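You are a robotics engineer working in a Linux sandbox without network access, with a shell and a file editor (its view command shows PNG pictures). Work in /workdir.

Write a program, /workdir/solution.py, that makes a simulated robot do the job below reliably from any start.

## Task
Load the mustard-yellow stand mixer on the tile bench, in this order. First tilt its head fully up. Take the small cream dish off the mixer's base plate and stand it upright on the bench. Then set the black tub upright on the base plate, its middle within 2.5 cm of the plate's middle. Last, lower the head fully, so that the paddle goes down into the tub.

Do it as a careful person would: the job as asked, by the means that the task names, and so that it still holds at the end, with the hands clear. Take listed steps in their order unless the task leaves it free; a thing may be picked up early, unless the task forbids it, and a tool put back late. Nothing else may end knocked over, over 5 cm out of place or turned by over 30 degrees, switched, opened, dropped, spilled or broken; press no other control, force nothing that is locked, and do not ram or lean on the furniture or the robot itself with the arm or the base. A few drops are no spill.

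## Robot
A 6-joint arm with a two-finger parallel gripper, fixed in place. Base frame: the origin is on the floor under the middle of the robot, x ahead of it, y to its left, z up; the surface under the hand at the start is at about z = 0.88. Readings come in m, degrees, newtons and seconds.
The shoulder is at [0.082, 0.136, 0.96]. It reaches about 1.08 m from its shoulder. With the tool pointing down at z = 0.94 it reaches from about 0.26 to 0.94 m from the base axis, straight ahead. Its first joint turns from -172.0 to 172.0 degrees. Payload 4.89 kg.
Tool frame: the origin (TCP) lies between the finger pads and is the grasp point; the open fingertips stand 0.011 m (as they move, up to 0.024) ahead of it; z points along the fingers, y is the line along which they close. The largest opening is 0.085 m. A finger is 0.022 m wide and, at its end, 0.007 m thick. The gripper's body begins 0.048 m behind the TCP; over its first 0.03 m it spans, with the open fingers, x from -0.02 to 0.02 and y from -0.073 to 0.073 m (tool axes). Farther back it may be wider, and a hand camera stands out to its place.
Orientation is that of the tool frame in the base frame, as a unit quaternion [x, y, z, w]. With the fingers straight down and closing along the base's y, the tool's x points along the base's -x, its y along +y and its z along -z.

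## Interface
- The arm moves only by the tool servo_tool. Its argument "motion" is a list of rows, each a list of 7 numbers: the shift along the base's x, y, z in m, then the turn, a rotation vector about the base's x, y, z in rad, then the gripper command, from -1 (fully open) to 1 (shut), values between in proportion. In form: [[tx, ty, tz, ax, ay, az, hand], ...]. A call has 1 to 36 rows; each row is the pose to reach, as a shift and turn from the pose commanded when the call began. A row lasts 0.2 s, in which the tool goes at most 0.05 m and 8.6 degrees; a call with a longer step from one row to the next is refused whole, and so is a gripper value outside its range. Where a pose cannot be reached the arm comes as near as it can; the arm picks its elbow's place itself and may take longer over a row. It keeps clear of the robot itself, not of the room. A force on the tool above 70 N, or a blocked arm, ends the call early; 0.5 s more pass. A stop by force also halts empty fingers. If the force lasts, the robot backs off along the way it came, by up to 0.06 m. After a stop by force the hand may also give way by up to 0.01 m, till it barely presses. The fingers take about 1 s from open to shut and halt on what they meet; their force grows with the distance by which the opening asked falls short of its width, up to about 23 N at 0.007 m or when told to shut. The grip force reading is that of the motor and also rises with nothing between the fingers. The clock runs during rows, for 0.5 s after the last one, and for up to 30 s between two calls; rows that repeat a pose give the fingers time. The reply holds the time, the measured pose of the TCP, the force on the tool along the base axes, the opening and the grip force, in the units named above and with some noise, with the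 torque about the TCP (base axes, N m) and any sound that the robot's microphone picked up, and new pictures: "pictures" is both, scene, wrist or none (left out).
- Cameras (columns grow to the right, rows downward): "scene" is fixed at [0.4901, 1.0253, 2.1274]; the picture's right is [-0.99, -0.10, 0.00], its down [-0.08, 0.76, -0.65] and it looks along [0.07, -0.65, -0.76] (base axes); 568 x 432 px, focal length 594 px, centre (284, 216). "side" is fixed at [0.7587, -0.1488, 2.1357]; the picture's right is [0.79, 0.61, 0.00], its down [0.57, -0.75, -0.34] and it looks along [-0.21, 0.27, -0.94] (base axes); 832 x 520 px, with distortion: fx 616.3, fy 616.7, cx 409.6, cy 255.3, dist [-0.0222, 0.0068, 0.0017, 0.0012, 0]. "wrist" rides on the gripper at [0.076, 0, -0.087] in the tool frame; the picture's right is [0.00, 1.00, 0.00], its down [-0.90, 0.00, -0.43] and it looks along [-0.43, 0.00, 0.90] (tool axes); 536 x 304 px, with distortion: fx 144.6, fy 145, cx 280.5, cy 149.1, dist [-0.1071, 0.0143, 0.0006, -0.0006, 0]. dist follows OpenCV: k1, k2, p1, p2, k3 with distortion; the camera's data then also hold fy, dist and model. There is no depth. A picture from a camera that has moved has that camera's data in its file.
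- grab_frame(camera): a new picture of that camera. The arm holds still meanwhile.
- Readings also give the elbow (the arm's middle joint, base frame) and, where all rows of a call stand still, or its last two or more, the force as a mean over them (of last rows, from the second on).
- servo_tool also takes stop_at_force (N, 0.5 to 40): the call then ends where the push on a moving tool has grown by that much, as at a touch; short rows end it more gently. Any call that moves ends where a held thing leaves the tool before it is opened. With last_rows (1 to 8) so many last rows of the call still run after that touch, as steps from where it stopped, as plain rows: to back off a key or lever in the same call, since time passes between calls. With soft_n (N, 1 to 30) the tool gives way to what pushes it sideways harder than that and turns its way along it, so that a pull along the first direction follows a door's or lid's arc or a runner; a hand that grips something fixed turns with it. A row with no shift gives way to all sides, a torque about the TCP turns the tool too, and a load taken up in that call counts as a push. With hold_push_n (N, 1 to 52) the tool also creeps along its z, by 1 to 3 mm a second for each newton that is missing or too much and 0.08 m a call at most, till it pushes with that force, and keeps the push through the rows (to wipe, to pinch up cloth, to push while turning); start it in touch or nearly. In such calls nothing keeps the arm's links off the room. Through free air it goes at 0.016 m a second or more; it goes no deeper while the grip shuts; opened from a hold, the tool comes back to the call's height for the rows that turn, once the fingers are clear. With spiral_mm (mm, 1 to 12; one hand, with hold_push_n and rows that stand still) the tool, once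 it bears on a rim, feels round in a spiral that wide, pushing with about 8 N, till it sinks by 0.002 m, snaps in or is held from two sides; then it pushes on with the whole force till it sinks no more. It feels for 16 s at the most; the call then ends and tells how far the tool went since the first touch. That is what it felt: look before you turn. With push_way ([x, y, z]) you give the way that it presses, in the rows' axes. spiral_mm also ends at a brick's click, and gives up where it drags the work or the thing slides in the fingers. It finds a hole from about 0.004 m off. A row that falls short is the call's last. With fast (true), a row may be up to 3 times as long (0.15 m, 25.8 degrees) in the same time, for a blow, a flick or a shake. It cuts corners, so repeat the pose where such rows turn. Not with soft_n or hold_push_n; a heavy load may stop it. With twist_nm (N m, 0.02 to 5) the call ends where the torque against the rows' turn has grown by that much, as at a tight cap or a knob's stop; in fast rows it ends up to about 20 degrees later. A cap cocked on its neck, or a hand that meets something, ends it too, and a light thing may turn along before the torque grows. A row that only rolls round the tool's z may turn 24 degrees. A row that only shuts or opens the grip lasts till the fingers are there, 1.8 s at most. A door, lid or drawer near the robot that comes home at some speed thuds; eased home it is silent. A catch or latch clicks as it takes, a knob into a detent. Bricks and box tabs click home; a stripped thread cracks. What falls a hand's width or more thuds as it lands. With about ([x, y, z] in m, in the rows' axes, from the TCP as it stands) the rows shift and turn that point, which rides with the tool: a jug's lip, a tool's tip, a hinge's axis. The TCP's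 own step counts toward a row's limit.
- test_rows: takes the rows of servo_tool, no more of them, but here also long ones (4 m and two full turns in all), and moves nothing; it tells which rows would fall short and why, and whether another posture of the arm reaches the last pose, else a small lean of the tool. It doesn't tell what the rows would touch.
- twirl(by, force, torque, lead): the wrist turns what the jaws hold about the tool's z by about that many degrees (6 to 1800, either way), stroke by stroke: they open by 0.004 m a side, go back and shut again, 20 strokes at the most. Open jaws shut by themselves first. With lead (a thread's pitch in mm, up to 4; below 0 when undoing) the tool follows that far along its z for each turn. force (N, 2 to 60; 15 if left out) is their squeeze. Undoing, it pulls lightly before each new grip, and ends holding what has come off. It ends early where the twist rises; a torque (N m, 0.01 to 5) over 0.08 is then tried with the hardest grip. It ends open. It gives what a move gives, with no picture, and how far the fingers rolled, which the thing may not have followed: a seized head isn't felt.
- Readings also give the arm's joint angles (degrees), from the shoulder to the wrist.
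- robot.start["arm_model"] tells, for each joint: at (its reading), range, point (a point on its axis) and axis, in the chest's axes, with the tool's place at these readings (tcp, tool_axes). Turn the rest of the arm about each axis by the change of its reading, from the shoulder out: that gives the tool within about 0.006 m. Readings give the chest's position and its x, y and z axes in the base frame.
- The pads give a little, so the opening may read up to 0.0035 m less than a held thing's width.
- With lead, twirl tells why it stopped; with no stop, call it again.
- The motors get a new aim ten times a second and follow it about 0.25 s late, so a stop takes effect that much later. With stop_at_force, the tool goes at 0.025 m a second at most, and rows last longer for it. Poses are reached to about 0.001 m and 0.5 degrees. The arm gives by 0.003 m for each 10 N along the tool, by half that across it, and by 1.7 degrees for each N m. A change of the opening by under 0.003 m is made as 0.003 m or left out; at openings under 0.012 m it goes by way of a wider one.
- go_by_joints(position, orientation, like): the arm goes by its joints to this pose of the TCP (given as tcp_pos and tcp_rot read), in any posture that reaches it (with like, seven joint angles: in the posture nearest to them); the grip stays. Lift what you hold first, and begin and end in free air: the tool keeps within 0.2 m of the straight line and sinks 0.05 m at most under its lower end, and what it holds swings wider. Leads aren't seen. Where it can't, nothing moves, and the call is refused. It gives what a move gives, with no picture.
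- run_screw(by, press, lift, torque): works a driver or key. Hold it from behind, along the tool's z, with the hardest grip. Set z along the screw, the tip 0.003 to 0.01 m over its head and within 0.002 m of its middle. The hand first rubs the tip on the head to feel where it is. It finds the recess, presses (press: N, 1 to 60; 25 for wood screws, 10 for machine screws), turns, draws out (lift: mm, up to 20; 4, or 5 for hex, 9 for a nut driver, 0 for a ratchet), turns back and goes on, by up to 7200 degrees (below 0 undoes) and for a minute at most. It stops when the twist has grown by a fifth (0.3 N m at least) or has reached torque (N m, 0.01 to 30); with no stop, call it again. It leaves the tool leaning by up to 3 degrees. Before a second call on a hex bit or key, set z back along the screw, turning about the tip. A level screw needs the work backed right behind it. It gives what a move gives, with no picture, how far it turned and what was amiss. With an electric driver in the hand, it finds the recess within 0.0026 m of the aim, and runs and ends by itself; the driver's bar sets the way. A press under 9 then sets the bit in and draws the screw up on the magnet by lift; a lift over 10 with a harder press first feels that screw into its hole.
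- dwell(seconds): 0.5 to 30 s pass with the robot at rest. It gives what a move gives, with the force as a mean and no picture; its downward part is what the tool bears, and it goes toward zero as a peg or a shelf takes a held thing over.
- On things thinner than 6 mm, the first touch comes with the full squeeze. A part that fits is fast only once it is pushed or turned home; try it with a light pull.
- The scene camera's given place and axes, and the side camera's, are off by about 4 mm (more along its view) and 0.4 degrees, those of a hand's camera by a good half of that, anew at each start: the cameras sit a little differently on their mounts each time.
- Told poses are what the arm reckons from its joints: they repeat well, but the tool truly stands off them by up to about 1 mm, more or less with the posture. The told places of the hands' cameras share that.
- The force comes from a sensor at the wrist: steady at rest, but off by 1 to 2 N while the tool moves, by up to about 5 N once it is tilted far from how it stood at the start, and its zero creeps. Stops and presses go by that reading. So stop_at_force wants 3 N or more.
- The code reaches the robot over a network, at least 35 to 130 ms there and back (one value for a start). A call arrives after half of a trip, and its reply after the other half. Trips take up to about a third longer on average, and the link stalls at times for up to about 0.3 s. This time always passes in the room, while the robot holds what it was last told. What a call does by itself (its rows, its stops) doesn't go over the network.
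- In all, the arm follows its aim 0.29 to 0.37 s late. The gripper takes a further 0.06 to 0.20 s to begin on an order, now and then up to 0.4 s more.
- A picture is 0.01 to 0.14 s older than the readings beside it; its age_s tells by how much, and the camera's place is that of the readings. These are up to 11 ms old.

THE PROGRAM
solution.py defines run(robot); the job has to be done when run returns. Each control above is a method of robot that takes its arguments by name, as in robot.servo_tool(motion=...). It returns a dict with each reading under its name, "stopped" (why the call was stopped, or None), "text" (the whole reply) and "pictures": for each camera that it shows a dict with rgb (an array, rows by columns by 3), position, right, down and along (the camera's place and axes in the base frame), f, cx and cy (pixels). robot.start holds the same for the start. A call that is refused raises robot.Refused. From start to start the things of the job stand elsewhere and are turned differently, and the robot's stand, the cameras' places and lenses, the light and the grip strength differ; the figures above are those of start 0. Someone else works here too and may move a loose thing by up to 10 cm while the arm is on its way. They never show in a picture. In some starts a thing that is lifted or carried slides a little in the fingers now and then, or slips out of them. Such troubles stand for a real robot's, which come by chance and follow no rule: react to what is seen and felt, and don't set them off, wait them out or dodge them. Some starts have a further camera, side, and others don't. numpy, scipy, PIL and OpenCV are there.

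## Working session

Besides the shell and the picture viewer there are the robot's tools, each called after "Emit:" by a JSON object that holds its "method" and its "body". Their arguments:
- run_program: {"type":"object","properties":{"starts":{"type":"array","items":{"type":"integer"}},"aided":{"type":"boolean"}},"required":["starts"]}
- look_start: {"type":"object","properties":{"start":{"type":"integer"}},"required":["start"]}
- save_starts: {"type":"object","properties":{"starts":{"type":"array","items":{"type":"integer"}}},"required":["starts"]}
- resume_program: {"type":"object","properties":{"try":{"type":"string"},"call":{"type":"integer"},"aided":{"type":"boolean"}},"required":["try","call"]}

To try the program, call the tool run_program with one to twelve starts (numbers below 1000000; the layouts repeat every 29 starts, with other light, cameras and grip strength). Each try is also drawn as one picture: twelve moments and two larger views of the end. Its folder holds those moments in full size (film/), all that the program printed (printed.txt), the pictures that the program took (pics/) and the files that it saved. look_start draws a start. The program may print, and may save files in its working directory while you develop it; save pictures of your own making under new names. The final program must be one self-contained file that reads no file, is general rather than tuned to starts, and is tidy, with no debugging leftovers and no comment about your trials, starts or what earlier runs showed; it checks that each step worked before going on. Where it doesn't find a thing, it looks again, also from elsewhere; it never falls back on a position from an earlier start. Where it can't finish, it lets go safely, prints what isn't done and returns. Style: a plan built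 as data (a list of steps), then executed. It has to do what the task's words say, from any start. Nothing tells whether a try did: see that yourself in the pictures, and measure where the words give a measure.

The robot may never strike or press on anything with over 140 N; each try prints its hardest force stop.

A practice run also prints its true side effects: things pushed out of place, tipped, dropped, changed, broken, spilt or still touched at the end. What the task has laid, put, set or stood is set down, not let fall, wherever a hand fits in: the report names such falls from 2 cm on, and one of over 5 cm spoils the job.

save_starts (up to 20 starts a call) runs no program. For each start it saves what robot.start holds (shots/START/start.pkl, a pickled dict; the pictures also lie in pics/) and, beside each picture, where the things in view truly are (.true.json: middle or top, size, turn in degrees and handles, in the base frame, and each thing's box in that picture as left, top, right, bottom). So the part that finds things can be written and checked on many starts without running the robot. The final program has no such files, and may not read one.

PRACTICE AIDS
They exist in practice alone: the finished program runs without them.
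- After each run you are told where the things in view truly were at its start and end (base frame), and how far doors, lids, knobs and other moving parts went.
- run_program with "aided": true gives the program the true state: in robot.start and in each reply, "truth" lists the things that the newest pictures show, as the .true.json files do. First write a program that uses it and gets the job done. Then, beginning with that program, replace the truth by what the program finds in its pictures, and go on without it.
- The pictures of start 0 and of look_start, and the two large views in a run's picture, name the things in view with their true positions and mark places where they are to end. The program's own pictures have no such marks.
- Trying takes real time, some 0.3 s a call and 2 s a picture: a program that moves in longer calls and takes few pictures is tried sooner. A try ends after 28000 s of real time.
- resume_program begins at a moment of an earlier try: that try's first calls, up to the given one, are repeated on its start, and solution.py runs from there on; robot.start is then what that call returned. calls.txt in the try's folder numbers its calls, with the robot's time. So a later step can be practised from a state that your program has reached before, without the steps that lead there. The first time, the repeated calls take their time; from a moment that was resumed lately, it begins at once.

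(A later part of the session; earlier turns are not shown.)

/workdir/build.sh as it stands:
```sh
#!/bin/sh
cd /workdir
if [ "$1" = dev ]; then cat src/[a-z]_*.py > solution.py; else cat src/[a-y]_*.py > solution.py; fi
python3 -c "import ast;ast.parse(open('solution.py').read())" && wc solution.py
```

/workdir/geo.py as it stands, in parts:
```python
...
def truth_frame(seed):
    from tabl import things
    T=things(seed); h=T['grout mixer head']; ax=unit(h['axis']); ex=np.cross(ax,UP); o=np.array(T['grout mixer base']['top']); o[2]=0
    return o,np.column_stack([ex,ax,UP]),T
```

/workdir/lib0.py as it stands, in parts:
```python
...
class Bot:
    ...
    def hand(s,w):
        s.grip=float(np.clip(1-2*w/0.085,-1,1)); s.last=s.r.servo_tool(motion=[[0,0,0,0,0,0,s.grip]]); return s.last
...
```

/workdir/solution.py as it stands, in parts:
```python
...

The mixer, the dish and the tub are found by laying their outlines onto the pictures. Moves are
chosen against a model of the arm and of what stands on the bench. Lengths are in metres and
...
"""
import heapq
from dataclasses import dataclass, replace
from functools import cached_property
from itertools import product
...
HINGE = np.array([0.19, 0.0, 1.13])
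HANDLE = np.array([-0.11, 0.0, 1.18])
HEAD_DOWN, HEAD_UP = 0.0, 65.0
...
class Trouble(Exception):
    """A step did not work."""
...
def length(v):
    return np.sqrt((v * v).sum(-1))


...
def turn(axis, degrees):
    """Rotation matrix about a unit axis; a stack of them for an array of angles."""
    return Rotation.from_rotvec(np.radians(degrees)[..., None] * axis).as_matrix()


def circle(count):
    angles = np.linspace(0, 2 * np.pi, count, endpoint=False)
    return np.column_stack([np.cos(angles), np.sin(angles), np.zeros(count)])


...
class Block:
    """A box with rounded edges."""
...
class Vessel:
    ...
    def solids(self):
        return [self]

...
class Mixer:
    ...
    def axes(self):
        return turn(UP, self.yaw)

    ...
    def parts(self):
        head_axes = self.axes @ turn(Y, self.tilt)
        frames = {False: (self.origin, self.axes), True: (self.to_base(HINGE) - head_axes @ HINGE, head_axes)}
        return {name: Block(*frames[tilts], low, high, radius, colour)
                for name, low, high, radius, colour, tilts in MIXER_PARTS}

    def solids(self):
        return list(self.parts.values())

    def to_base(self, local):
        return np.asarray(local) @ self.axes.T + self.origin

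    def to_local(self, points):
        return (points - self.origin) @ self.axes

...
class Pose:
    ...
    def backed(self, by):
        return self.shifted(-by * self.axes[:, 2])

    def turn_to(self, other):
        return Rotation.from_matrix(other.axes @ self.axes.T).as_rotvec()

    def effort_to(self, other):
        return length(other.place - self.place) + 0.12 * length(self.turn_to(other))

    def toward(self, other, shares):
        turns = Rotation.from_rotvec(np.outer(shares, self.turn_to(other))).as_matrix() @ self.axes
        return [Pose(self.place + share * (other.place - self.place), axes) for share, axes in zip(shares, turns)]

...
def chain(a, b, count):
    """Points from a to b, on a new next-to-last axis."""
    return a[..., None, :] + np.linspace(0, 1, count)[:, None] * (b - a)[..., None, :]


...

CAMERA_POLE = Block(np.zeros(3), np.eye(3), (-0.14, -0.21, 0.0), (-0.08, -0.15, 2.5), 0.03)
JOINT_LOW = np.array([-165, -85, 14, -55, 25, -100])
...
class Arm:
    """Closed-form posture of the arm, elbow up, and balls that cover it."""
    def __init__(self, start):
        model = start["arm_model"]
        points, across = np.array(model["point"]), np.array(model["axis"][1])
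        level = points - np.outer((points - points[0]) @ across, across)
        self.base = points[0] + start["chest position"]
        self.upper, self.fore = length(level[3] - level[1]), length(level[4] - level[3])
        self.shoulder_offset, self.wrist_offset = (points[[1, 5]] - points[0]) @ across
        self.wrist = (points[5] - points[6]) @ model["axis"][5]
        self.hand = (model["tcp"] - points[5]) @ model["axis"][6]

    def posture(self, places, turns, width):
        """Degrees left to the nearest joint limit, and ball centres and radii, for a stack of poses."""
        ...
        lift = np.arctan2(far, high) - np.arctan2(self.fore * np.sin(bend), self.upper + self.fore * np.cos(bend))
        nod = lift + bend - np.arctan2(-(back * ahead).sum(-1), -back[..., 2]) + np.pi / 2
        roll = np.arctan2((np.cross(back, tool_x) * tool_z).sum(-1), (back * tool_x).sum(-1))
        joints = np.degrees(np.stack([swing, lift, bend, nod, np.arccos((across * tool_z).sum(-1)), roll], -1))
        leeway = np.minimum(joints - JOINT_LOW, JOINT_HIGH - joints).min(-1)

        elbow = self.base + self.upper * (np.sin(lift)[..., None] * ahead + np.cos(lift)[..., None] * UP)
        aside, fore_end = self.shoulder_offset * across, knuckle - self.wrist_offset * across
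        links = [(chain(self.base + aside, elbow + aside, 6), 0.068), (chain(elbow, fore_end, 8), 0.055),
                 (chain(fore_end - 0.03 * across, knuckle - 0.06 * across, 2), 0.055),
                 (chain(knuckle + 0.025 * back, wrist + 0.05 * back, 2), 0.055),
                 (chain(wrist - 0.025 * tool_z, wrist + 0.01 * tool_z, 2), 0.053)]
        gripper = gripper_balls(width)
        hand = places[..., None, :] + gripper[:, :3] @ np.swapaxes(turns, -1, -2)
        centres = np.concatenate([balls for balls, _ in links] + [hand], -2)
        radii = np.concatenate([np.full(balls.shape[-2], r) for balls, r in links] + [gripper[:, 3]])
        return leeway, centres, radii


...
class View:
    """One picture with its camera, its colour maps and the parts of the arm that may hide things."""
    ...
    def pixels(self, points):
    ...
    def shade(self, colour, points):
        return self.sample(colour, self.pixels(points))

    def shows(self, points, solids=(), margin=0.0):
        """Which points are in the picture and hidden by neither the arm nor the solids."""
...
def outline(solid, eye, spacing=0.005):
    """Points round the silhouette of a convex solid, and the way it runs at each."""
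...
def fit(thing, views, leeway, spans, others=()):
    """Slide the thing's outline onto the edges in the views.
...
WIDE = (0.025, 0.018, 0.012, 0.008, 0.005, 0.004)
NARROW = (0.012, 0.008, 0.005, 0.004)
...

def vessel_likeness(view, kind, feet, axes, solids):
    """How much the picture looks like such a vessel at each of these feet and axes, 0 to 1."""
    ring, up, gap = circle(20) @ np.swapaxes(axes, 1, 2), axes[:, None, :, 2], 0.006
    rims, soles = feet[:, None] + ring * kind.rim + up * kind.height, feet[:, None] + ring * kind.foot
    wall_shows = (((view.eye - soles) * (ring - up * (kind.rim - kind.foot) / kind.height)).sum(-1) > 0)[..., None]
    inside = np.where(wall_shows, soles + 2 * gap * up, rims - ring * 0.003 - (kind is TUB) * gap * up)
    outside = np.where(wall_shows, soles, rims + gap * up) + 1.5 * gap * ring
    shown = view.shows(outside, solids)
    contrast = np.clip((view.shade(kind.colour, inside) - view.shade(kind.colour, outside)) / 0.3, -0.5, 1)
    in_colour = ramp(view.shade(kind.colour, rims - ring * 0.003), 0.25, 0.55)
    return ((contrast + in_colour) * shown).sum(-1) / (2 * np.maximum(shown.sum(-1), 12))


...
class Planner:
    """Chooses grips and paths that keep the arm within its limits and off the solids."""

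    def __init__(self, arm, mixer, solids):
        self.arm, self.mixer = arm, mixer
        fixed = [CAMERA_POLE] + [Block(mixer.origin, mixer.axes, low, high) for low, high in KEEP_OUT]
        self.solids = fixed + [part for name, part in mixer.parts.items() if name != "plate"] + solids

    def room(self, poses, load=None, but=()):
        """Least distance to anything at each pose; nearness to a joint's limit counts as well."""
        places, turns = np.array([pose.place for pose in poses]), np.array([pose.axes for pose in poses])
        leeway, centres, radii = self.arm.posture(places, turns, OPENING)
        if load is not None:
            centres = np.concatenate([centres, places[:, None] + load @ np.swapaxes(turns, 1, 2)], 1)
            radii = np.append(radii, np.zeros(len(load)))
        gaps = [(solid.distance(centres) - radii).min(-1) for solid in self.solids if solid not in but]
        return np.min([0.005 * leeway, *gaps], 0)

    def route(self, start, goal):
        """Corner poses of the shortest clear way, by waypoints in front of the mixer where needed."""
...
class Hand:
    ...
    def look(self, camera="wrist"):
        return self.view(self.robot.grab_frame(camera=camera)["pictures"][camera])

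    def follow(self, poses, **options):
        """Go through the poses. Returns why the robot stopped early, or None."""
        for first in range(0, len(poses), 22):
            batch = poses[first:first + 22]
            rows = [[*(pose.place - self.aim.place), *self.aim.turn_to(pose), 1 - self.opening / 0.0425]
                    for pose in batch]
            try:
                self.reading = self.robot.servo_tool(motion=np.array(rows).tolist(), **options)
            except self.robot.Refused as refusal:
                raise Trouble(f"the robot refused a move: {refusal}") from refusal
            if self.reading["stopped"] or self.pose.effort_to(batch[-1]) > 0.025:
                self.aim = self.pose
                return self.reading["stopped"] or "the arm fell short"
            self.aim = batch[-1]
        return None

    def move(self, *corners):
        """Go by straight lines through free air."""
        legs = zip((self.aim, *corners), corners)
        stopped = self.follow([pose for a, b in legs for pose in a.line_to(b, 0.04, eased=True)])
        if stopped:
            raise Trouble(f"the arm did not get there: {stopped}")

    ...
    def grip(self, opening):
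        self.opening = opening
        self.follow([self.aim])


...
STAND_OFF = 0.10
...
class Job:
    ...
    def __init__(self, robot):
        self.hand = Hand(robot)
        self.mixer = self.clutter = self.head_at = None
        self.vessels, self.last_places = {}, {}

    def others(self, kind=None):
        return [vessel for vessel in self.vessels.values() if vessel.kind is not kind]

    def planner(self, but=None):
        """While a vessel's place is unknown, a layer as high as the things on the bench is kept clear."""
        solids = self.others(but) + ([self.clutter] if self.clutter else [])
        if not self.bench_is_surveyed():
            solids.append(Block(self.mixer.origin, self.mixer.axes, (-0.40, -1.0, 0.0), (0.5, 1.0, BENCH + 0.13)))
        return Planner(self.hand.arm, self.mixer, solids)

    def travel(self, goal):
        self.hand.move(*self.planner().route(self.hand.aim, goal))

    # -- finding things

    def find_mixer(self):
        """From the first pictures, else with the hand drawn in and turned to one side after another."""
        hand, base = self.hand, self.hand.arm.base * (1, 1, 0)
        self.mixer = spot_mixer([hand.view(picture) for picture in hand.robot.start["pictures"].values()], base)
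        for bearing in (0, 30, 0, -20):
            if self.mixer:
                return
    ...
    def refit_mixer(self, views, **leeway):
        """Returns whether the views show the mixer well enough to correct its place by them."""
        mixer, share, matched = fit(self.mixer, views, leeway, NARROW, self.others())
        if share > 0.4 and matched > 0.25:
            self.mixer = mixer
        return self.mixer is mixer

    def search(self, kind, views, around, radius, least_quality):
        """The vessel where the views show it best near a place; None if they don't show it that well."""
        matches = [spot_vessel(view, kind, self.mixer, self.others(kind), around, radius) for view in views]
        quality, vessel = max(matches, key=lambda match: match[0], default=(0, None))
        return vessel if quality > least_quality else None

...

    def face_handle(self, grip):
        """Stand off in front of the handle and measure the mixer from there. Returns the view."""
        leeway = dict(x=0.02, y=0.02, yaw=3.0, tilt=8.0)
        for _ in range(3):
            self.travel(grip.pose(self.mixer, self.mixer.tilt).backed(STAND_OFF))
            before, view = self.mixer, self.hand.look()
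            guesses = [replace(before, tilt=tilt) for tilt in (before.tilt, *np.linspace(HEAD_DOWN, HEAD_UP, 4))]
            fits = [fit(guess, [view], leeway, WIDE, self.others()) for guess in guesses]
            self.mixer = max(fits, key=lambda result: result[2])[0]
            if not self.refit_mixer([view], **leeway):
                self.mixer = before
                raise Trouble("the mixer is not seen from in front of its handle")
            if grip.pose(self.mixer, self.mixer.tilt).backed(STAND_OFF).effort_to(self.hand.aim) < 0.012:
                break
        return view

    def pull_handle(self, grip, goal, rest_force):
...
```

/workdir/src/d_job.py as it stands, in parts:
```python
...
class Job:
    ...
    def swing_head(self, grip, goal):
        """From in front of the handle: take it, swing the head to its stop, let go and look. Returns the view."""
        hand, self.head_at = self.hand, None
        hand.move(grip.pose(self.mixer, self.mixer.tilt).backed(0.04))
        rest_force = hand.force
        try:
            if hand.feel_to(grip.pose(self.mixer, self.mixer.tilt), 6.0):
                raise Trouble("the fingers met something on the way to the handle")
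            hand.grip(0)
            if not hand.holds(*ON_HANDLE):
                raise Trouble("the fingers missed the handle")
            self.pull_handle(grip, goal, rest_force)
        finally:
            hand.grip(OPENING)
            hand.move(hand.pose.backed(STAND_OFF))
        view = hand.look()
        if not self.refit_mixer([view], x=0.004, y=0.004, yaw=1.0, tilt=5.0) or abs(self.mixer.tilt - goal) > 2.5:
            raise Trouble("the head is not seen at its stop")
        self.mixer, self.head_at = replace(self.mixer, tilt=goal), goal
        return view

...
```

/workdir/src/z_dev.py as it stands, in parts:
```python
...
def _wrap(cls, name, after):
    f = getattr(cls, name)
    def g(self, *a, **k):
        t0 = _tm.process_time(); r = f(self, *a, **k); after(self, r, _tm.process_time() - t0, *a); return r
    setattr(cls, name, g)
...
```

View /workdir/v/m5020.png

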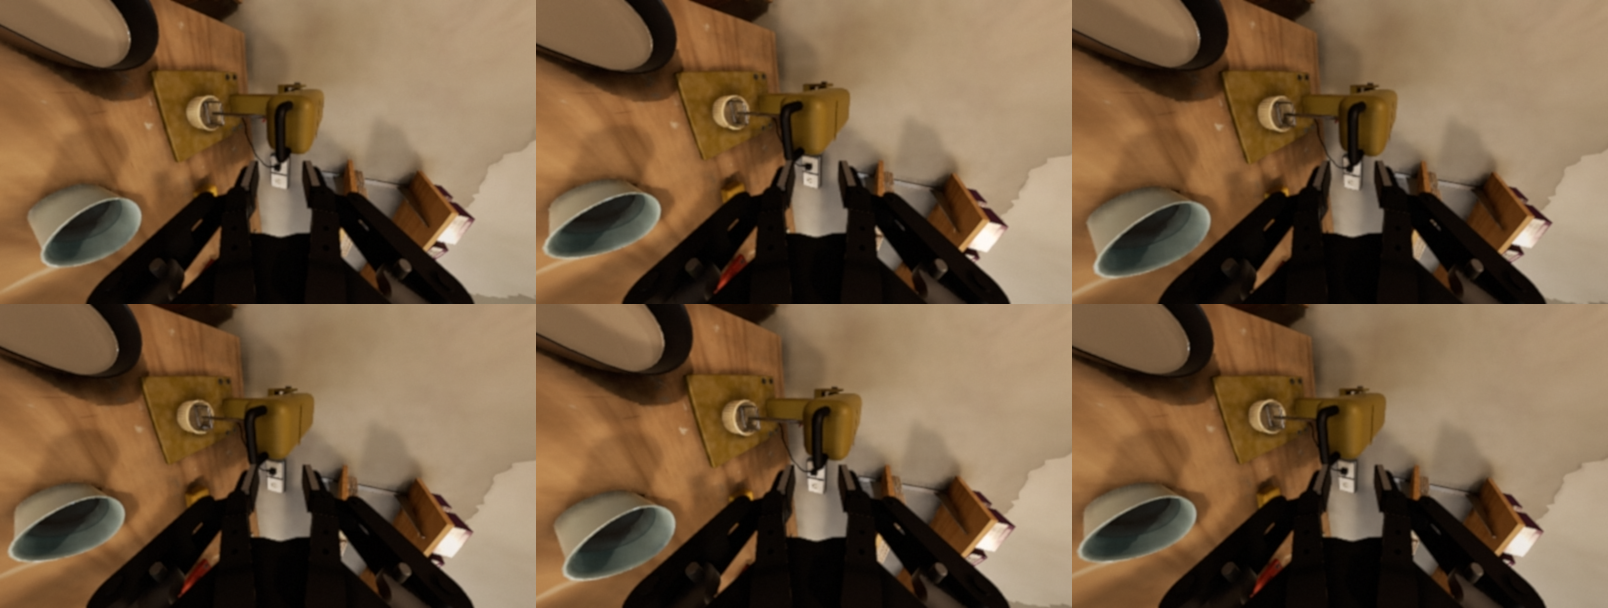

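```bash
cd /workdir; cat runs/014_start5020/pics/003_wrist.json; echo; cat > t19.py <<'EOF'
import json, pickle, numpy as np, sys
from PIL import Image
exec(open('solution.py').read())
np.set_printoptions(precision=1, suppress=True)
def load(f):
    j=json.load(open(f.replace('.png','.json'))); j['rgb']=np.array(Image.open(f).convert('RGB')); return j
st=pickle.load(open('shots/5020/start.pkl','rb')); arm=Arm(st)
w=st['pictures']['wrist']; P0=Pose(np.array(st['tcp_pos']),Rotation.from_quat(st['tcp_rot']).as_matrix())
A0=np.array([w['right'],w['down'],w['along']]); rel=A0@P0.axes; off=(np.array(w['position'])-P0.place)@P0.axes
true=Mixer(np.array([0.7,0.33,0]),0.0)
tiles=[]
for k in (3,5,7,16,18,21):
    p=load(f'runs/014_start5020/pics/{k:03d}_wrist.png'); A=np.array([p['right'],p['down'],p['along']]); R=A.T@rel; pl=np.array(p['position'])-R@off
    _,b,r=arm.posture(pl,R,0.04); v=View(p,b,r)
    leeway = dict(x=0.02, y=0.02, yaw=3.0, tilt=8.0)
    print(k,'tcp',true.to_local(pl)*1000)
    fits=[fit(replace(true,tilt=t),[v],leeway,WIDE) for t in (0,3,-3,21.7)]
    for m,s,ma in fits: print('   ',(m.origin-true.origin)[:2]*1000,round(m.yaw,1),round(m.tilt,1),round(s,2),round(ma,2))
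    im=cv2.resize(p['rgb'],None,fx=3,fy=3,interpolation=cv2.INTER_CUBIC); mm=cv2.resize(np.dstack([v.maps['mustard'],v.maps['mustard'],v.maps['black']]),None,fx=3,fy=3); mm=(mm*255).astype(np.uint8)
    for m,c in ((true,(0,255,0)),(max(fits,key=lambda f:f[2])[0],(255,0,0))):
        for s in m.solids():
            if s.colour:
                for q in v.pixels(outline(s,v.eye)[0]):
                    for I in (im,mm): cv2.circle(I,tuple(int(x) for x in (q+0.5)*3),1,c,-1)
    if k in (3,5): tiles.append(np.hstack([im[150:540,380:1020],mm[150:540,380:1020]]))
Image.fromarray(np.vstack(tiles)).save('v/f5020.png')
EOF
python3 t19.py
```

```text
{"position": [0.41, 0.4075, 1.2447], "right": [0.3382, -0.0007, 0.9411], "down": [-0.4101, -0.9002, 0.1467], "along": [0.8471, -0.4355, -0.3047], "f": 144.6, "cx": 280.5, "cy": 149.1, "fy": 145.0, "dist": [-0.1071, 0.0143, 0.0006, -0.0006, 0], "model": "radial", "age_s": 0.037}
3 tcp [-208.9    1.1 1215.4]
    [6.1 0.4] -0.6 -0.5 0.61 1.09
    [6.1 0.4] -0.6 -0.5 0.61 1.09
    [6.1 0.4] -0.6 -0.5 0.62 1.1
    [ 5.9 -0. ] -0.6 7.7 0.61 1.15
5 tcp [-190.6    1.7 1258.6]
    [6.1 0.3] -0.3 -0.6 0.7 1.11
    [6.1 0.3] -0.3 -0.6 0.7 1.11
    [6.1 0.3] -0.3 -0.6 0.7 1.11
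    [6.1 0.4] -0.5 14.5 0.61 1.15
7 tcp [-202.1    1.  1212.4]
    [5.6 0. ] -0.4 -0.4 0.63 1.12
    [5.6 0. ] -0.4 -0.4 0.63 1.12
    [5.6 0. ] -0.4 -0.4 0.63 1.13
    [ 5.4 -0.2] -0.5 7.8 0.62 1.17
16 tcp [-191.     1.7 1258.5]
    [5.7 0.5] -0.5 -0.6 0.68 1.08
    [5.7 0.5] -0.5 -0.6 0.68 1.1
    [5.7 0.5] -0.5 -0.6 0.68 1.09
    [5.4 0.2] -0.3 4.3 0.61 1.06
18 tcp [-202.5    2.2 1212. ]
    [5.7 0.3] -0.4 -0.5 0.62 1.11
    [5.7 0.3] -0.4 -0.5 0.62 1.1
    [5.7 0.3] -0.4 -0.5 0.62 1.1
    [5.5 0.2] -0.4 7.7 0.63 1.17
21 tcp [-191.3    1.4 1258. ]
    [5.6 0.3] -0.5 -0.6 0.69 1.11
    [5.6 0.3] -0.5 -0.6 0.69 1.11
    [5.6 0.3] -0.5 -0.6 0.69 1.12
    [5.3 0.2] -0.2 4.0 0.64 1.11
```

View /workdir/v/f5020.png

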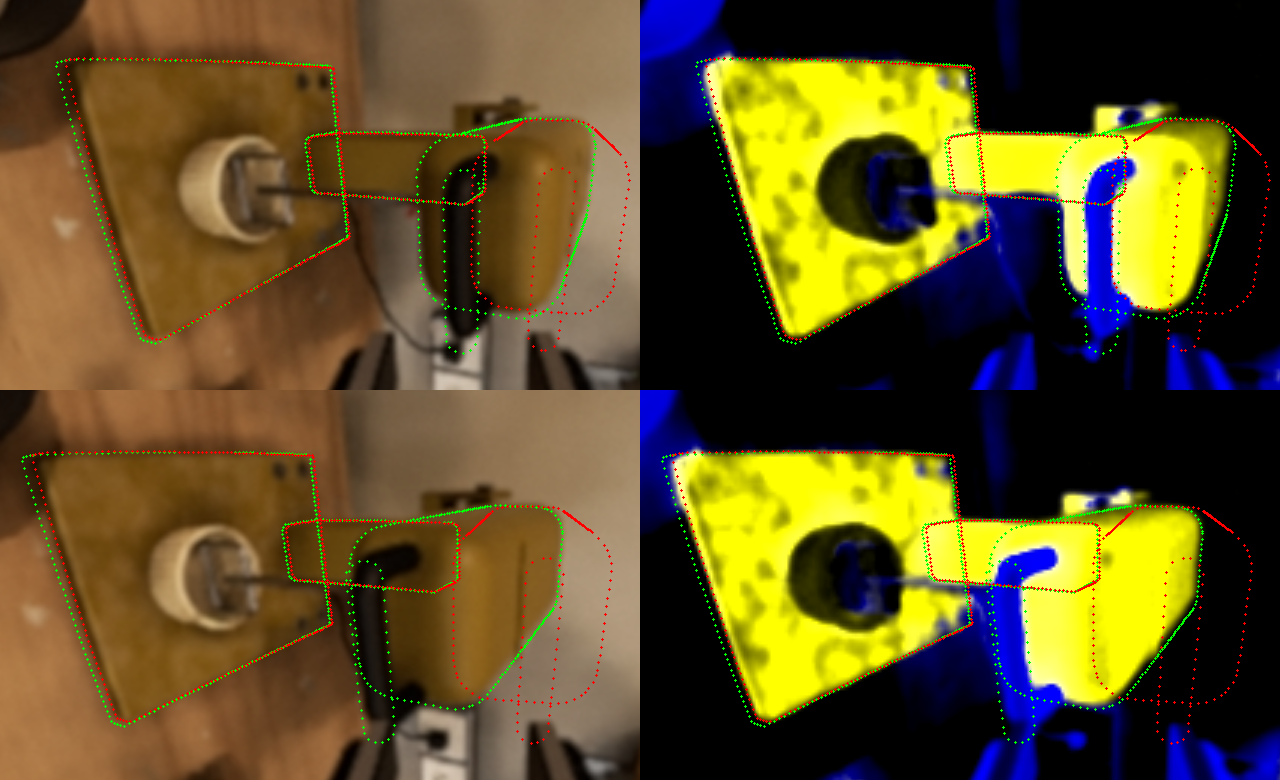

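```bash
cd /workdir; cp -r src src_v2; python3 - <<'EOF'
import glob
reps = [
("import heapq\n", "import heapq\nimport re\n"),
("(-0.14, -0.21, 0.0), (-0.08, -0.15, 2.5), 0.03)", "(-0.10, -0.21, 0.0), (-0.04, -0.15, 2.5), 0.03)"),
("        links = [(chain(self.base + aside, elbow + aside, 6), 0.068), (chain(elbow, fore_end, 8), 0.055),\n"
 "                 (chain(fore_end - 0.03 * across, knuckle - 0.06 * across, 2), 0.055),\n",
 "        links = [(chain(self.base + aside, elbow + aside, 6), 0.068), (chain(elbow, elbow + 1.5 * aside, 6), 0.072),\n"
 "                 (chain(elbow, fore_end, 8), 0.055),\n"
 "                 (chain(fore_end - 0.03 * across, knuckle - 0.06 * across, 2), 0.055),\n"),
# vision
("def vessel_likeness(view, kind, feet, axes, solids):\n",
 '''def head_likeness(view, mixer):
    """How well the picture shows a mustard head and a black bar where this mixer has them, 0 to 1."""
    likeness = 1.0
    for part, inset in ((mixer.parts["head"], (0.02, 0.02, 0.02)), (mixer.parts["handle"], (0.007, 0.015, 0.007))):
        inside = np.linspace(np.add(part.low, inset), np.subtract(part.high, inset), 5).T
        points = np.array(list(product(*inside))) @ part.axes.T + part.origin
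        shown = view.shows(points)
        likeness *= (view.shade(part.colour, points) @ shown + 2.5) / (shown.sum() + 5)
    return likeness


def vessel_likeness(view, kind, feet, axes, solids):
'''),
# planner
('''    """Chooses grips and paths that keep the arm within its limits and off the solids."""

    def __init__(self, arm, mixer, solids):
        self.arm, self.mixer = arm, mixer
''','''    """Chooses grips and paths that keep the arm within its limits, off the solids and away from barred poses."""

    def __init__(self, arm, mixer, solids, barred):
        self.arm, self.mixer, self.barred = arm, mixer, barred
'''),
("        return np.min([0.005 * leeway, *gaps], 0)\n",
 "        gaps += [length(places - bar.place) + 0.085 * length(length(turns - bar.axes)) - 0.04 for bar in self.barred]\n"
 "        return np.min([0.005 * leeway, *gaps], 0)\n"),
# hand
('''    def follow(self, poses, **options):
        """Go through the poses. Returns why the robot stopped early, or None."""
        for first in range(0, len(poses), 22):
            batch = poses[first:first + 22]
            rows = [[*(pose.place - self.aim.place), *self.aim.turn_to(pose), 1 - self.opening / 0.0425]
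                    for pose in batch]
            try:
                self.reading = self.robot.servo_tool(motion=np.array(rows).tolist(), **options)
            except self.robot.Refused as refusal:
                raise Trouble(f"the robot refused a move: {refusal}") from refusal
''','''    def send(self, control, poses, **options):
        rows = [[*(pose.place - self.aim.place), *self.aim.turn_to(pose), 1 - self.opening / 0.0425] for pose in poses]
        try:
            return control(motion=np.array(rows).tolist(), **options)
        except self.robot.Refused as refusal:
            raise Trouble(f"the robot refused a move: {refusal}") from refusal

    def first_out_of_reach(self, corners):
        """The first pose on straight lines through the corners that the robot's own check rules out, or None."""
        shares = np.linspace(0, 1, 36 // len(corners) + 1)[1:]
        poses = [pose for a, b in zip((self.aim, *corners), corners) for pose in a.toward(b, shares)]
        short = re.search(r"fall short: row (\\d+)", self.send(self.robot.test_rows, poses)["text"])
        return short and poses[int(short[1]) - 1]

    def follow(self, poses, **options):
        """Go through the poses. Returns why the robot stopped early, or None."""
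        for first in range(0, len(poses), 22):
            batch = poses[first:first + 22]
            self.reading = self.send(self.robot.servo_tool, batch, **options)
'''),
("        self.vessels, self.last_places = {}, {}\n", "        self.vessels, self.last_places, self.barred = {}, {}, []\n"),
("        return Planner(self.hand.arm, self.mixer, solids)\n", "        return Planner(self.hand.arm, self.mixer, solids, self.barred)\n"),
('''    def travel(self, goal):
        self.hand.move(*self.planner().route(self.hand.aim, goal))
''','''    def travel(self, goal):
        """Go by a clear way, planning round whatever poses the robot itself rules out."""
        for _ in range(12):
            corners = self.planner().route(self.hand.aim, goal)
            bar = self.hand.first_out_of_reach(corners)
            if not bar:
                self.hand.move(*corners)
                return
            self.barred.append(bar)
        raise Trouble("the robot rules out every way tried")
'''),
('''    def face_handle(self, grip):
        """Stand off in front of the handle and measure the mixer from there. Returns the view."""
        leeway = dict(x=0.02, y=0.02, yaw=3.0, tilt=8.0)
        for _ in range(3):
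            self.travel(grip.pose(self.mixer, self.mixer.tilt).backed(STAND_OFF))
            before, view = self.mixer, self.hand.look()
            guesses = [replace(before, tilt=tilt) for tilt in (before.tilt, *np.linspace(HEAD_DOWN, HEAD_UP, 4))]
            fits = [fit(guess, [view], leeway, WIDE, self.others()) for guess in guesses]
            self.mixer = max(fits, key=lambda result: result[2])[0]
            if not self.refit_mixer([view], **leeway):
                self.mixer = before
                raise Trouble("the mixer is not seen from in front of its handle")
            if grip.pose(self.mixer, self.mixer.tilt).backed(STAND_OFF).effort_to(self.hand.aim) < 0.012:
                break
        return view
''','''    def face_handle(self, grip):
        """Stand off in front of the handle and measure the mixer from there. Returns the view."""
        leeway = dict(x=0.02, y=0.02, yaw=3.0, tilt=8.0)
        for _ in range(4):
            self.travel(grip.pose(self.mixer, self.mixer.tilt).backed(STAND_OFF))
            before, view = self.mixer, self.hand.look()
            placed = fit(before, [view], leeway, WIDE, self.others())[0]
            guesses = [replace(placed, tilt=tilt) for tilt in np.arange(HEAD_DOWN - 3, HEAD_UP + 3, 0.5)]
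            self.mixer = max(guesses, key=lambda guess: head_likeness(view, guess))
            if not self.refit_mixer([view], **leeway):
                self.mixer = before
                raise Trouble("the mixer is not seen from in front of its handle")
            if grip.pose(self.mixer, self.mixer.tilt).backed(STAND_OFF).effort_to(self.hand.aim) < 0.012:
                return view
        raise Trouble("the looks at the handle do not agree")
'''),
]
done=set()
for f in sorted(glob.glob('src/[a-y]_*.py')):
    s=open(f).read()
    for i,(a,b) in enumerate(reps):
        if a in s:
            assert s.count(a)==1
            s=s.replace(a,b); done.add(i)
    open(f,'w').write(s)
print(set(range(len(reps)))-done)
EOF
./build.sh
cat > t20.py <<'EOF'
# head likeness / face_handle estimate on all logged looks from in front of the handle
import json, pickle, numpy as np, sys, glob, re, os, time
from PIL import Image
exec(open('solution.py').read())
np.set_printoptions(precision=1, suppress=True)
def load(f):
    j=json.load(open(f.replace('.png','.json'))); j['rgb']=np.array(Image.open(f).convert('RGB')); return j
def truth(n):
    t=json.load(open(f'shots/{n%29}/pics/000_scene.true.json')); t=t if isinstance(t,list) else t.get('things',t)
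    b=[x for x in t if x['name']=='grout mixer base'][0]; return Mixer(np.array([*b['top'][:2],0]), b['yaw']+90)
st=pickle.load(open('shots/5020/start.pkl','rb')); arm=Arm(st)
w=st['pictures']['wrist']; P0=Pose(np.array(st['tcp_pos']),Rotation.from_quat(st['tcp_rot']).as_matrix())
rel=np.array([w['right'],w['down'],w['along']])@P0.axes; off=(np.array(w['position'])-P0.place)@P0.axes
leeway = dict(x=0.02, y=0.02, yaw=3.0, tilt=8.0); rng=np.random.default_rng(0)
res=[]
for d in sorted(glob.glob(sys.argv[1] if len(sys.argv)>1 else 'runs/0*')):
    if int(d[5:8])<7: continue
    n=int(d.split('start')[1]); true=truth(n)
    for f in sorted(glob.glob(d+'/pics/*_wrist.png'))[1:]:
        j=json.load(open(f.replace('.png','.json'))); A=np.array([j['right'],j['down'],j['along']]); R=A.T@rel; pl=np.array(j['position'])-R@off
        if abs(R[2,0])>0.4 or abs(R[2,1])<0.6: continue
        loc=true.to_local(pl); T=0 if loc[2]<1.3 else 65
        if length(true.to_base(HINGE+turn(Y,T)@(HANDLE-HINGE))-pl)>0.13: continue
        _,b,r=arm.posture(pl,R,0.04); v=View(load(f),b,r)
        for start_tilt in (T, T+(12 if T==0 else -12), 65-T):
            before=Mixer(true.origin+[*rng.normal(0,0.005,2),0],true.yaw+rng.normal(0,1),start_tilt)
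            t0=time.time()
            placed=fit(before,[v],leeway,WIDE)[0]
            tilts=np.arange(-3,68,0.5); L=np.array([head_likeness(v,replace(placed,tilt=t)) for t in tilts])
            m,s,ma=fit(replace(placed,tilt=tilts[L.argmax()]),[v],leeway,NARROW)
            res.append((f,T,start_tilt,*(true.to_local(m.origin)[:2]*1000),m.yaw-true.yaw,m.tilt-T,L.max(),L[abs(tilts-T)>5].max(),head_likeness(v,m),s,time.time()-t0))
A=np.array([r[1:] for r in res]); print(len(A))
np.set_printoptions(precision=2)
for T in (0,65):
    B=A[A[:,0]==T]; print(T,'x y yaw tilt Lbest Lwrong Lfit share time'); print(B.min(0)[2:]); print(np.median(B,0)[2:]); print(B.max(0)[2:])
for r in res:
    if abs(r[6])>2 or r[9]<0.45 or r[8]>0.6*r[7]: print(r[0],np.array(r[1:]))
EOF
python3 t20.py
```

```text
set()
 1123  6597 55651 solution.py
552
0 x y yaw tilt Lbest Lwrong Lfit share time
[-2.77 -4.64 -0.97 -0.62  0.58  0.01  0.48  0.47  0.17]
[ 1.47  0.05 -0.29 -0.24  0.75  0.02  0.64  0.69  0.32]
[9.71 4.73 0.21 0.49 0.84 0.14 0.75 0.88 0.63]
65 x y yaw tilt Lbest Lwrong Lfit share time
[-3.83 -4.89 -1.68 -4.31  0.76  0.13  0.64  0.57  0.16]
[ 0.93 -0.01 -0.27 -0.48  0.88  0.26  0.72  0.79  0.3 ]
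[36.85  5.72  0.44  0.8   0.92  0.92  0.82  0.93  0.76]
runs/007_start18/pics/032_wrist.png [65.   65.    3.21 -1.07 -0.08 -0.61  0.89  0.56  0.69  0.82  0.29]
runs/007_start18/pics/032_wrist.png [65.   53.    3.22 -1.04 -0.09 -0.61  0.9   0.56  0.69  0.82  0.25]
runs/007_start18/pics/032_wrist.png [65.    0.    3.38 -0.91 -0.15 -0.64  0.91  0.56  0.69  0.82  0.3 ]
runs/007_start18/pics/137_wrist.png [65.   65.    4.11 -1.04  0.01 -0.76  0.9   0.55  0.7   0.79  0.3 ]
runs/007_start18/pics/137_wrist.png [65.   53.    4.13 -1.01  0.   -0.76  0.9   0.55  0.7   0.79  0.29]
runs/007_start18/pics/137_wrist.png [65.    0.    4.48 -0.85 -0.07 -0.83  0.91  0.64  0.7   0.82  0.18]
runs/007_start8/pics/033_wrist.png [65.    0.    5.94  5.33 -1.03 -1.76  0.8   0.52  0.74  0.76  0.29]
runs/007_start8/pics/078_wrist.png [65.    0.    5.63  5.59 -1.14 -1.57  0.83  0.53  0.74  0.72  0.28]
runs/008_start16/pics/033_wrist.png [65.   65.    5.06  4.05 -1.38 -1.23  0.91  0.62  0.8   0.82  0.29]
runs/008_start16/pics/033_wrist.png [65.   53.    4.93  4.06 -1.37 -1.2   0.9   0.59  0.8   0.82  0.17]
runs/008_start16/pics/033_wrist.png [65.    0.    4.89  3.99 -1.34 -1.2   0.9   0.6   0.8   0.82  0.27]
runs/008_start16/pics/111_wrist.png [65.   65.    2.71  4.43 -1.18 -0.95  0.92  0.61  0.79  0.82  0.3 ]
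runs/008_start16/pics/111_wrist.png [65.   53.    2.73  4.44 -1.18 -0.95  0.92  0.61  0.79  0.82  0.31]
runs/008_start16/pics/111_wrist.png [65.    0.   28.31  3.15 -1.68 -3.68  0.92  0.75  0.78  0.57  0.29]
runs/008_start18/pics/032_wrist.png [65.   65.    4.31 -0.79 -0.12 -0.76  0.9   0.55  0.7   0.77  0.31]
runs/008_start18/pics/032_wrist.png [65.   53.    4.8  -0.74 -0.14 -0.87  0.91  0.68  0.7   0.8   0.31]
runs/008_start18/pics/032_wrist.png [65.    0.    5.42 -0.57 -0.21 -1.03  0.92  0.92  0.71  0.83  0.29]
runs/008_start18/pics/119_wrist.png [65.   65.    3.65 -1.14  0.1  -0.74  0.9   0.54  0.69  0.8   0.29]
runs/008_start18/pics/119_wrist.png [65.   53.    3.5  -1.11  0.08 -0.71  0.88  0.54  0.69  0.8   0.32]
runs/008_start18/pics/119_wrist.png [65.    0.    4.04 -0.92  0.   -0.82  0.91  0.61  0.7   0.82  0.28]
runs/009_start119/pics/128_wrist.png [65.    0.    1.16  4.75 -0.88 -0.53  0.84  0.84  0.67  0.72  0.29]
runs/009_start140/pics/079_wrist.png [65.    0.   36.85 -0.01 -0.66 -4.31  0.88  0.87  0.82  0.59  0.25]
runs/010_start11/pics/128_wrist.png [65.   65.    6.1  -3.99 -0.3  -2.81  0.87  0.42  0.7   0.77  0.3 ]
runs/010_start11/pics/128_wrist.png [65.   53.    6.11 -4.   -0.3  -2.72  0.87  0.43  0.7   0.82  0.27]
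runs/010_start11/pics/128_wrist.png [65.    0.    6.11 -4.   -0.3  -2.72  0.87  0.43  0.7   0.82  0.31]
runs/012_start1007/pics/082_wrist.png [65.    0.    3.33  0.96 -0.5  -1.45  0.85  0.85  0.75  0.73  0.3 ]
runs/012_start2311/pics/031_wrist.png [65.    0.    9.57  1.22 -0.71 -0.72  0.86  0.65  0.7   0.79  0.28]
runs/012_start2311/pics/095_wrist.png [65.   53.    9.45  0.11 -0.22 -0.57  0.88  0.62  0.69  0.85  0.32]
runs/013_start2311/pics/031_wrist.png [65.    0.    8.57  1.26 -0.63 -0.42  0.86  0.52  0.69  0.8   0.25]
runs/013_start2311/pics/080_wrist.png [65.   53.   10.01  0.23 -0.17 -0.76  0.9   0.6   0.71  0.82  0.32]
runs/013_start2311/pics/080_wrist.png [65.    0.   10.01  0.39 -0.23 -0.76  0.9   0.61  0.71  0.82  0.28]
runs/014_start5035/pics/032_wrist.png [65.   65.   -2.54  1.46 -0.5   0.33  0.89  0.57  0.67  0.87  0.29]
runs/014_start5035/pics/032_wrist.png [65.   53.    1.81  1.75 -0.63 -0.7   0.9   0.73  0.76  0.83  0.24]
runs/014_start5035/pics/032_wrist.png [65.    0.   -0.76  1.83 -0.66  0.01  0.9   0.75  0.69  0.86  0.29]
runs/014_start5035/pics/093_wrist.png [65.   65.   -0.83  1.55 -0.53  0.05  0.89  0.57  0.68  0.85  0.29]
runs/014_start5035/pics/093_wrist.png [65.   53.    1.1   1.84 -0.66 -0.42  0.91  0.72  0.71  0.84  0.3 ]
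runs/014_start5035/pics/093_wrist.png [65.    0.    2.43  2.02 -0.74 -0.82  0.92  0.73  0.76  0.83  0.29]
runs/014_start5067/pics/078_wrist.png [65.    0.    3.74 -3.77 -0.03 -1.25  0.87  0.87  0.71  0.74  0.33]
```

```bash
cd /workdir; grep -n -B3 -A6 "look #" runs/010_start11/log.txt | grep -A2 "look" | grep mixer | cut -c1-170 | tail -5; python3 - <<'EOF'
s=open('t20.py').read()
s=s.replace("            res.append((f,", "            H=lambda m: m.to_base(HINGE+turn(Y,m.tilt)@(HANDLE-HINGE)); E.append([T,start_tilt,*((H(m)-H(replace(true,tilt=T)))@R*1000)])\n            res.append((f,").replace("res=[]","res=[];E=[]")
s=s[:s.index("for r in res:")]+'''E=np.array(E)
for T,S in ((0,0),(0,12),(0,65),(65,65),(65,53),(65,0)):
    B=E[(E[:,0]==T)&(E[:,1]==S)][:,2:]; print(T,S,'handle error in tool axes',B.min(0),np.median(B,0),B.max(0))
'''
open('t20.py','w').write(s)
EOF
python3 t20.py
```

```text
111-  mixer True [700.5, 368.9] 0.0 65.0 ('ERR', [0.5, -11.1], np.float64(0.0), 0.0)
137-  mixer True [696.0, 378.6] 0.97 65.0 ('ERR', [-4.0, -1.4], np.float64(0.97), 0.0)
161-  mixer False [696.0, 378.6] 0.97 65.0 ('ERR', [-4.0, -1.4], np.float64(0.97), 1.9)
167-  mixer True [706.1, 376.0] -0.3 62.28 ('ERR', [6.1, -4.0], np.float64(-0.3), np.float64(-0.82))
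191-  mixer True [707.4, 375.4] -0.62 -0.19 ('ERR', [7.4, -4.6], np.float64(-0.62), np.float64(-0.19))
552
0 x y yaw tilt Lbest Lwrong Lfit share time
[-2.77 -4.64 -0.97 -0.62  0.58  0.01  0.48  0.47  0.17]
[ 1.47  0.05 -0.29 -0.24  0.75  0.02  0.64  0.69  0.32]
[9.71 4.73 0.21 0.49 0.84 0.14 0.75 0.88 0.38]
65 x y yaw tilt Lbest Lwrong Lfit share time
[-3.83 -4.89 -1.68 -4.31  0.76  0.13  0.64  0.57  0.15]
[ 0.93 -0.01 -0.27 -0.48  0.88  0.26  0.72  0.79  0.3 ]
[36.85  5.72  0.44  0.8   0.92  0.92  0.82  0.93  0.36]
0 0 handle error in tool axes [-4.04 -3.41 -2.78] [ 0.74 -0.58  1.48] [5.22 3.53 9.6 ]
0 12 handle error in tool axes [-4.03 -3.41 -2.78] [ 0.73 -0.54  1.47] [5.22 3.53 9.59]
0 65 handle error in tool axes [-4.04 -3.41 -2.78] [ 0.73 -0.6   1.47] [5.22 3.53 9.59]
65 65 handle error in tool axes [-5.56 -8.23 -5.42] [-1.03 -0.97 -0.63] [4.25 3.22 6.36]
65 53 handle error in tool axes [-5.56 -7.84 -5.16] [-0.99 -1.05 -0.69] [4.25 3.32 6.33]
65 0 handle error in tool axes [-5.56 -7.84 -5.49] [-1.02 -1.26 -0.65] [ 4.25  3.22 16.48]
```

```bash
cd /workdir; python3 - <<'EOF'
f='src/d_job.py'; s=open(f).read()
reps=[
('''    def face_handle(self, grip):
''','''    def sees_head(self, view, **leeway):
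        return self.refit_mixer([view], **leeway) and head_likeness(view, self.mixer) > 0.3

    def face_handle(self, grip):
'''),
("            if not self.refit_mixer([view], **leeway):\n                self.mixer = before\n                raise Trouble(\"the mixer is not seen from in front of its handle\")",
 "            if not self.sees_head(view, **leeway):\n                self.mixer = before\n                raise Trouble(\"the head is not seen from in front of its handle\")"),
("        if not self.refit_mixer([view], x=0.004, y=0.004, yaw=1.0, tilt=5.0) or", "        if not self.sees_head(view, x=0.004, y=0.004, yaw=1.0, tilt=5.0) or"),
]
for a,b in reps:
    assert s.count(a)==1,a
    s=s.replace(a,b)
open(f,'w').write(s)
EOF
./build.sh dev; cat >> solution.py <<'EOF'
CAMERA_POLE = Block(np.zeros(3), np.eye(3), (-1.10, -0.21, 0.0), (-1.04, -0.15, 2.5), 0.03)
_wrap(Hand, 'first_out_of_reach', lambda s, r, dt, *a: r and print('barred', _f(r.place)))
EOF
```

```text
 1193  7050 59501 solution.py
```

Emit:
{"method": "run_program", "body": {"starts": [5033,5020], "aided": true}}

```text
start 5033: the program ran to its end; ended at 177 s after 97 calls; force stops 0; side effects: none; picture: runs/018_start5033/film.png
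truly, at the start (base frame, m): grout mixer head middle [0.338, 0.804, 1.175], turned to -0.0 degrees (shut 0.0, open 65.0); ramekin middle [0.297, 0.764, 0.923], turned -135.0 degrees; tile bench top top [0.587, 0.403, 0.88], turned -45.0 degrees; grout tub middle [0.028, 0.747, 0.928], turned -157.0 degrees; grout mixer base top [0.297, 0.764, 0.9], turned -45.0 degrees; scoring carriage middle [0.605, 0.173, 1.011], slid to 0.0 (shut 0.0, open 0.3); marked green tile middle [0.396, 0.24, 0.884], turned -45.0 degrees
truly, at the end (base frame, m): grout mixer head middle [0.338, 0.804, 1.175], turned to -0.0 degrees (shut 0.0, open 65.0); ramekin middle [0.255, 0.538, 0.903], turned -130.0 degrees; tile bench top top [0.587, 0.403, 0.88], turned -45.0 degrees; grout tub middle [0.293, 0.755, 0.948], turned 175.0 degrees; grout mixer base top [0.297, 0.764, 0.9], turned -45.0 degrees; water measuring cup middle [0.12, 0.545, 0.935], turned -135.0 degrees; mixing paddle middle [0.297, 0.764, 1.011], turned to -0.0 degrees (shut 0.0, open 360.0); grout mixer switch middle [0.444, 0.843, 1.024], turned to -0.0 degrees (shut 0.0, open 48.0); grout sponge middle [0.453, 0.523, 0.903]
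truly, parts that move: grout mixer head turns from 0 (shut) to 65 (open) degrees: -0 at the start, -0 to 65 on the way, -0 at the end; scoring carriage slides from 0 (shut) to 300 (open) mm: 0 at the start, 0 to 0 on the way, 0 at the end; mixing paddle turns from 0 (shut) to 360 (open) degrees: -0 at the start, -0 to -0 on the way, -0 at the end; grout mixer switch turns from 0 (shut) to 48 (open) degrees: -0 at the start, -0 to -0 on the way, -0 at the end; kitchen scale tare button slides from 0 (shut) to 2 (open) mm: -0 at the start, -0 to -0 on the way, -0 at the end; vice jaw slides from 0 (shut) to 80 (open) mm: -0 at the start, -0 to -0 on the way, -0 at the end
barred [284.2, 371.5, 1223.6]
barred [231.6, 428.8, 1218.7]
barred [261.3, 355.9, 1220.0]
The mixer is loaded.

start 5020: the program ran to its end; ended at 166 s after 94 calls; force stops 0; side effects: none; picture: runs/018_start5020/film.png
truly, at the start (base frame, m): grout mixer head middle [0.758, 0.33, 1.175], turned to -0.0 degrees (shut 0.0, open 65.0); ramekin middle [0.7, 0.33, 0.923], turned 180.0 degrees; tile bench top top [0.65, -0.13, 0.88], turned -90.0 degrees; grout tub middle [0.512, 0.505, 0.928], turned 8.0 degrees; grout mixer base top [0.7, 0.33, 0.9], turned -90.0 degrees; water measuring cup middle [0.42, 0.239, 0.935], turned 180.0 degrees; wall tile middle [0.82, 0.004, 1.364], turned -91.0 degrees; grout sponge middle [0.64, 0.05, 0.903]; wall tile middle [0.821, 0.004, 1.372], turned -90.0 degrees; wall tile middle [0.819, 0.003, 1.38], turned -89.0 degrees; wall tile middle [0.821, 0.002, 1.388], turned -89.0 degrees; wall tile middle [0.82, 0.002, 1.396], turned -89.0 degrees; mixing paddle middle [0.7, 0.33, 1.011], turned to -0.0 degrees (shut 0.0, open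 360.0); marked green tile middle [0.4, -0.11, 0.884], turned -90.0 degrees; wall tile middle [0.82, -0.169, 1.364], turned -91.0 degrees; wall tile middle [0.823, -0.167, 1.372], turned -89.0 degrees
truly, at the end (base frame, m): grout mixer head middle [0.758, 0.33, 1.175], turned to -0.0 degrees (shut 0.0, open 65.0); ramekin middle [0.775, 0.133, 0.903], turned 172.0 degrees; tile bench top top [0.65, -0.13, 0.88], turned -90.0 degrees; grout tub middle [0.699, 0.335, 0.948], turned -11.0 degrees; grout mixer base top [0.7, 0.33, 0.9], turned -90.0 degrees; mixing paddle middle [0.7, 0.33, 1.011], turned to -0.0 degrees (shut 0.0, open 360.0); water measuring cup middle [0.42, 0.239, 0.935], turned 180.0 degrees; grout mixer switch middle [0.86, 0.282, 1.024], turned to -0.0 degrees (shut 0.0, open 48.0); grout sponge middle [0.64, 0.05, 0.903]
truly, parts that move: grout mixer head turns from 0 (shut) to 65 (open) degrees: -0 at the start, -0 to 65 on the way, -0 at the end; mixing paddle turns from 0 (shut) to 360 (open) degrees: -0 at the start, -0 to -0 on the way, -0 at the end; grout mixer switch turns from 0 (shut) to 48 (open) degrees: -0 at the start, -0 to -0 on the way, -0 at the end; scoring carriage slides from 0 (shut) to 300 (open) mm: 0 at the start, 0 to 0 on the way, 0 at the end; kitchen scale tare button slides from 0 (shut) to 2 (open) mm: -0 at the start, -0 to -0 on the way, -0 at the end; vice jaw slides from 0 (shut) to 80 (open) mm: -0 at the start, -0 to -0 on the way, -0 at the end
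The mixer is loaded.
```

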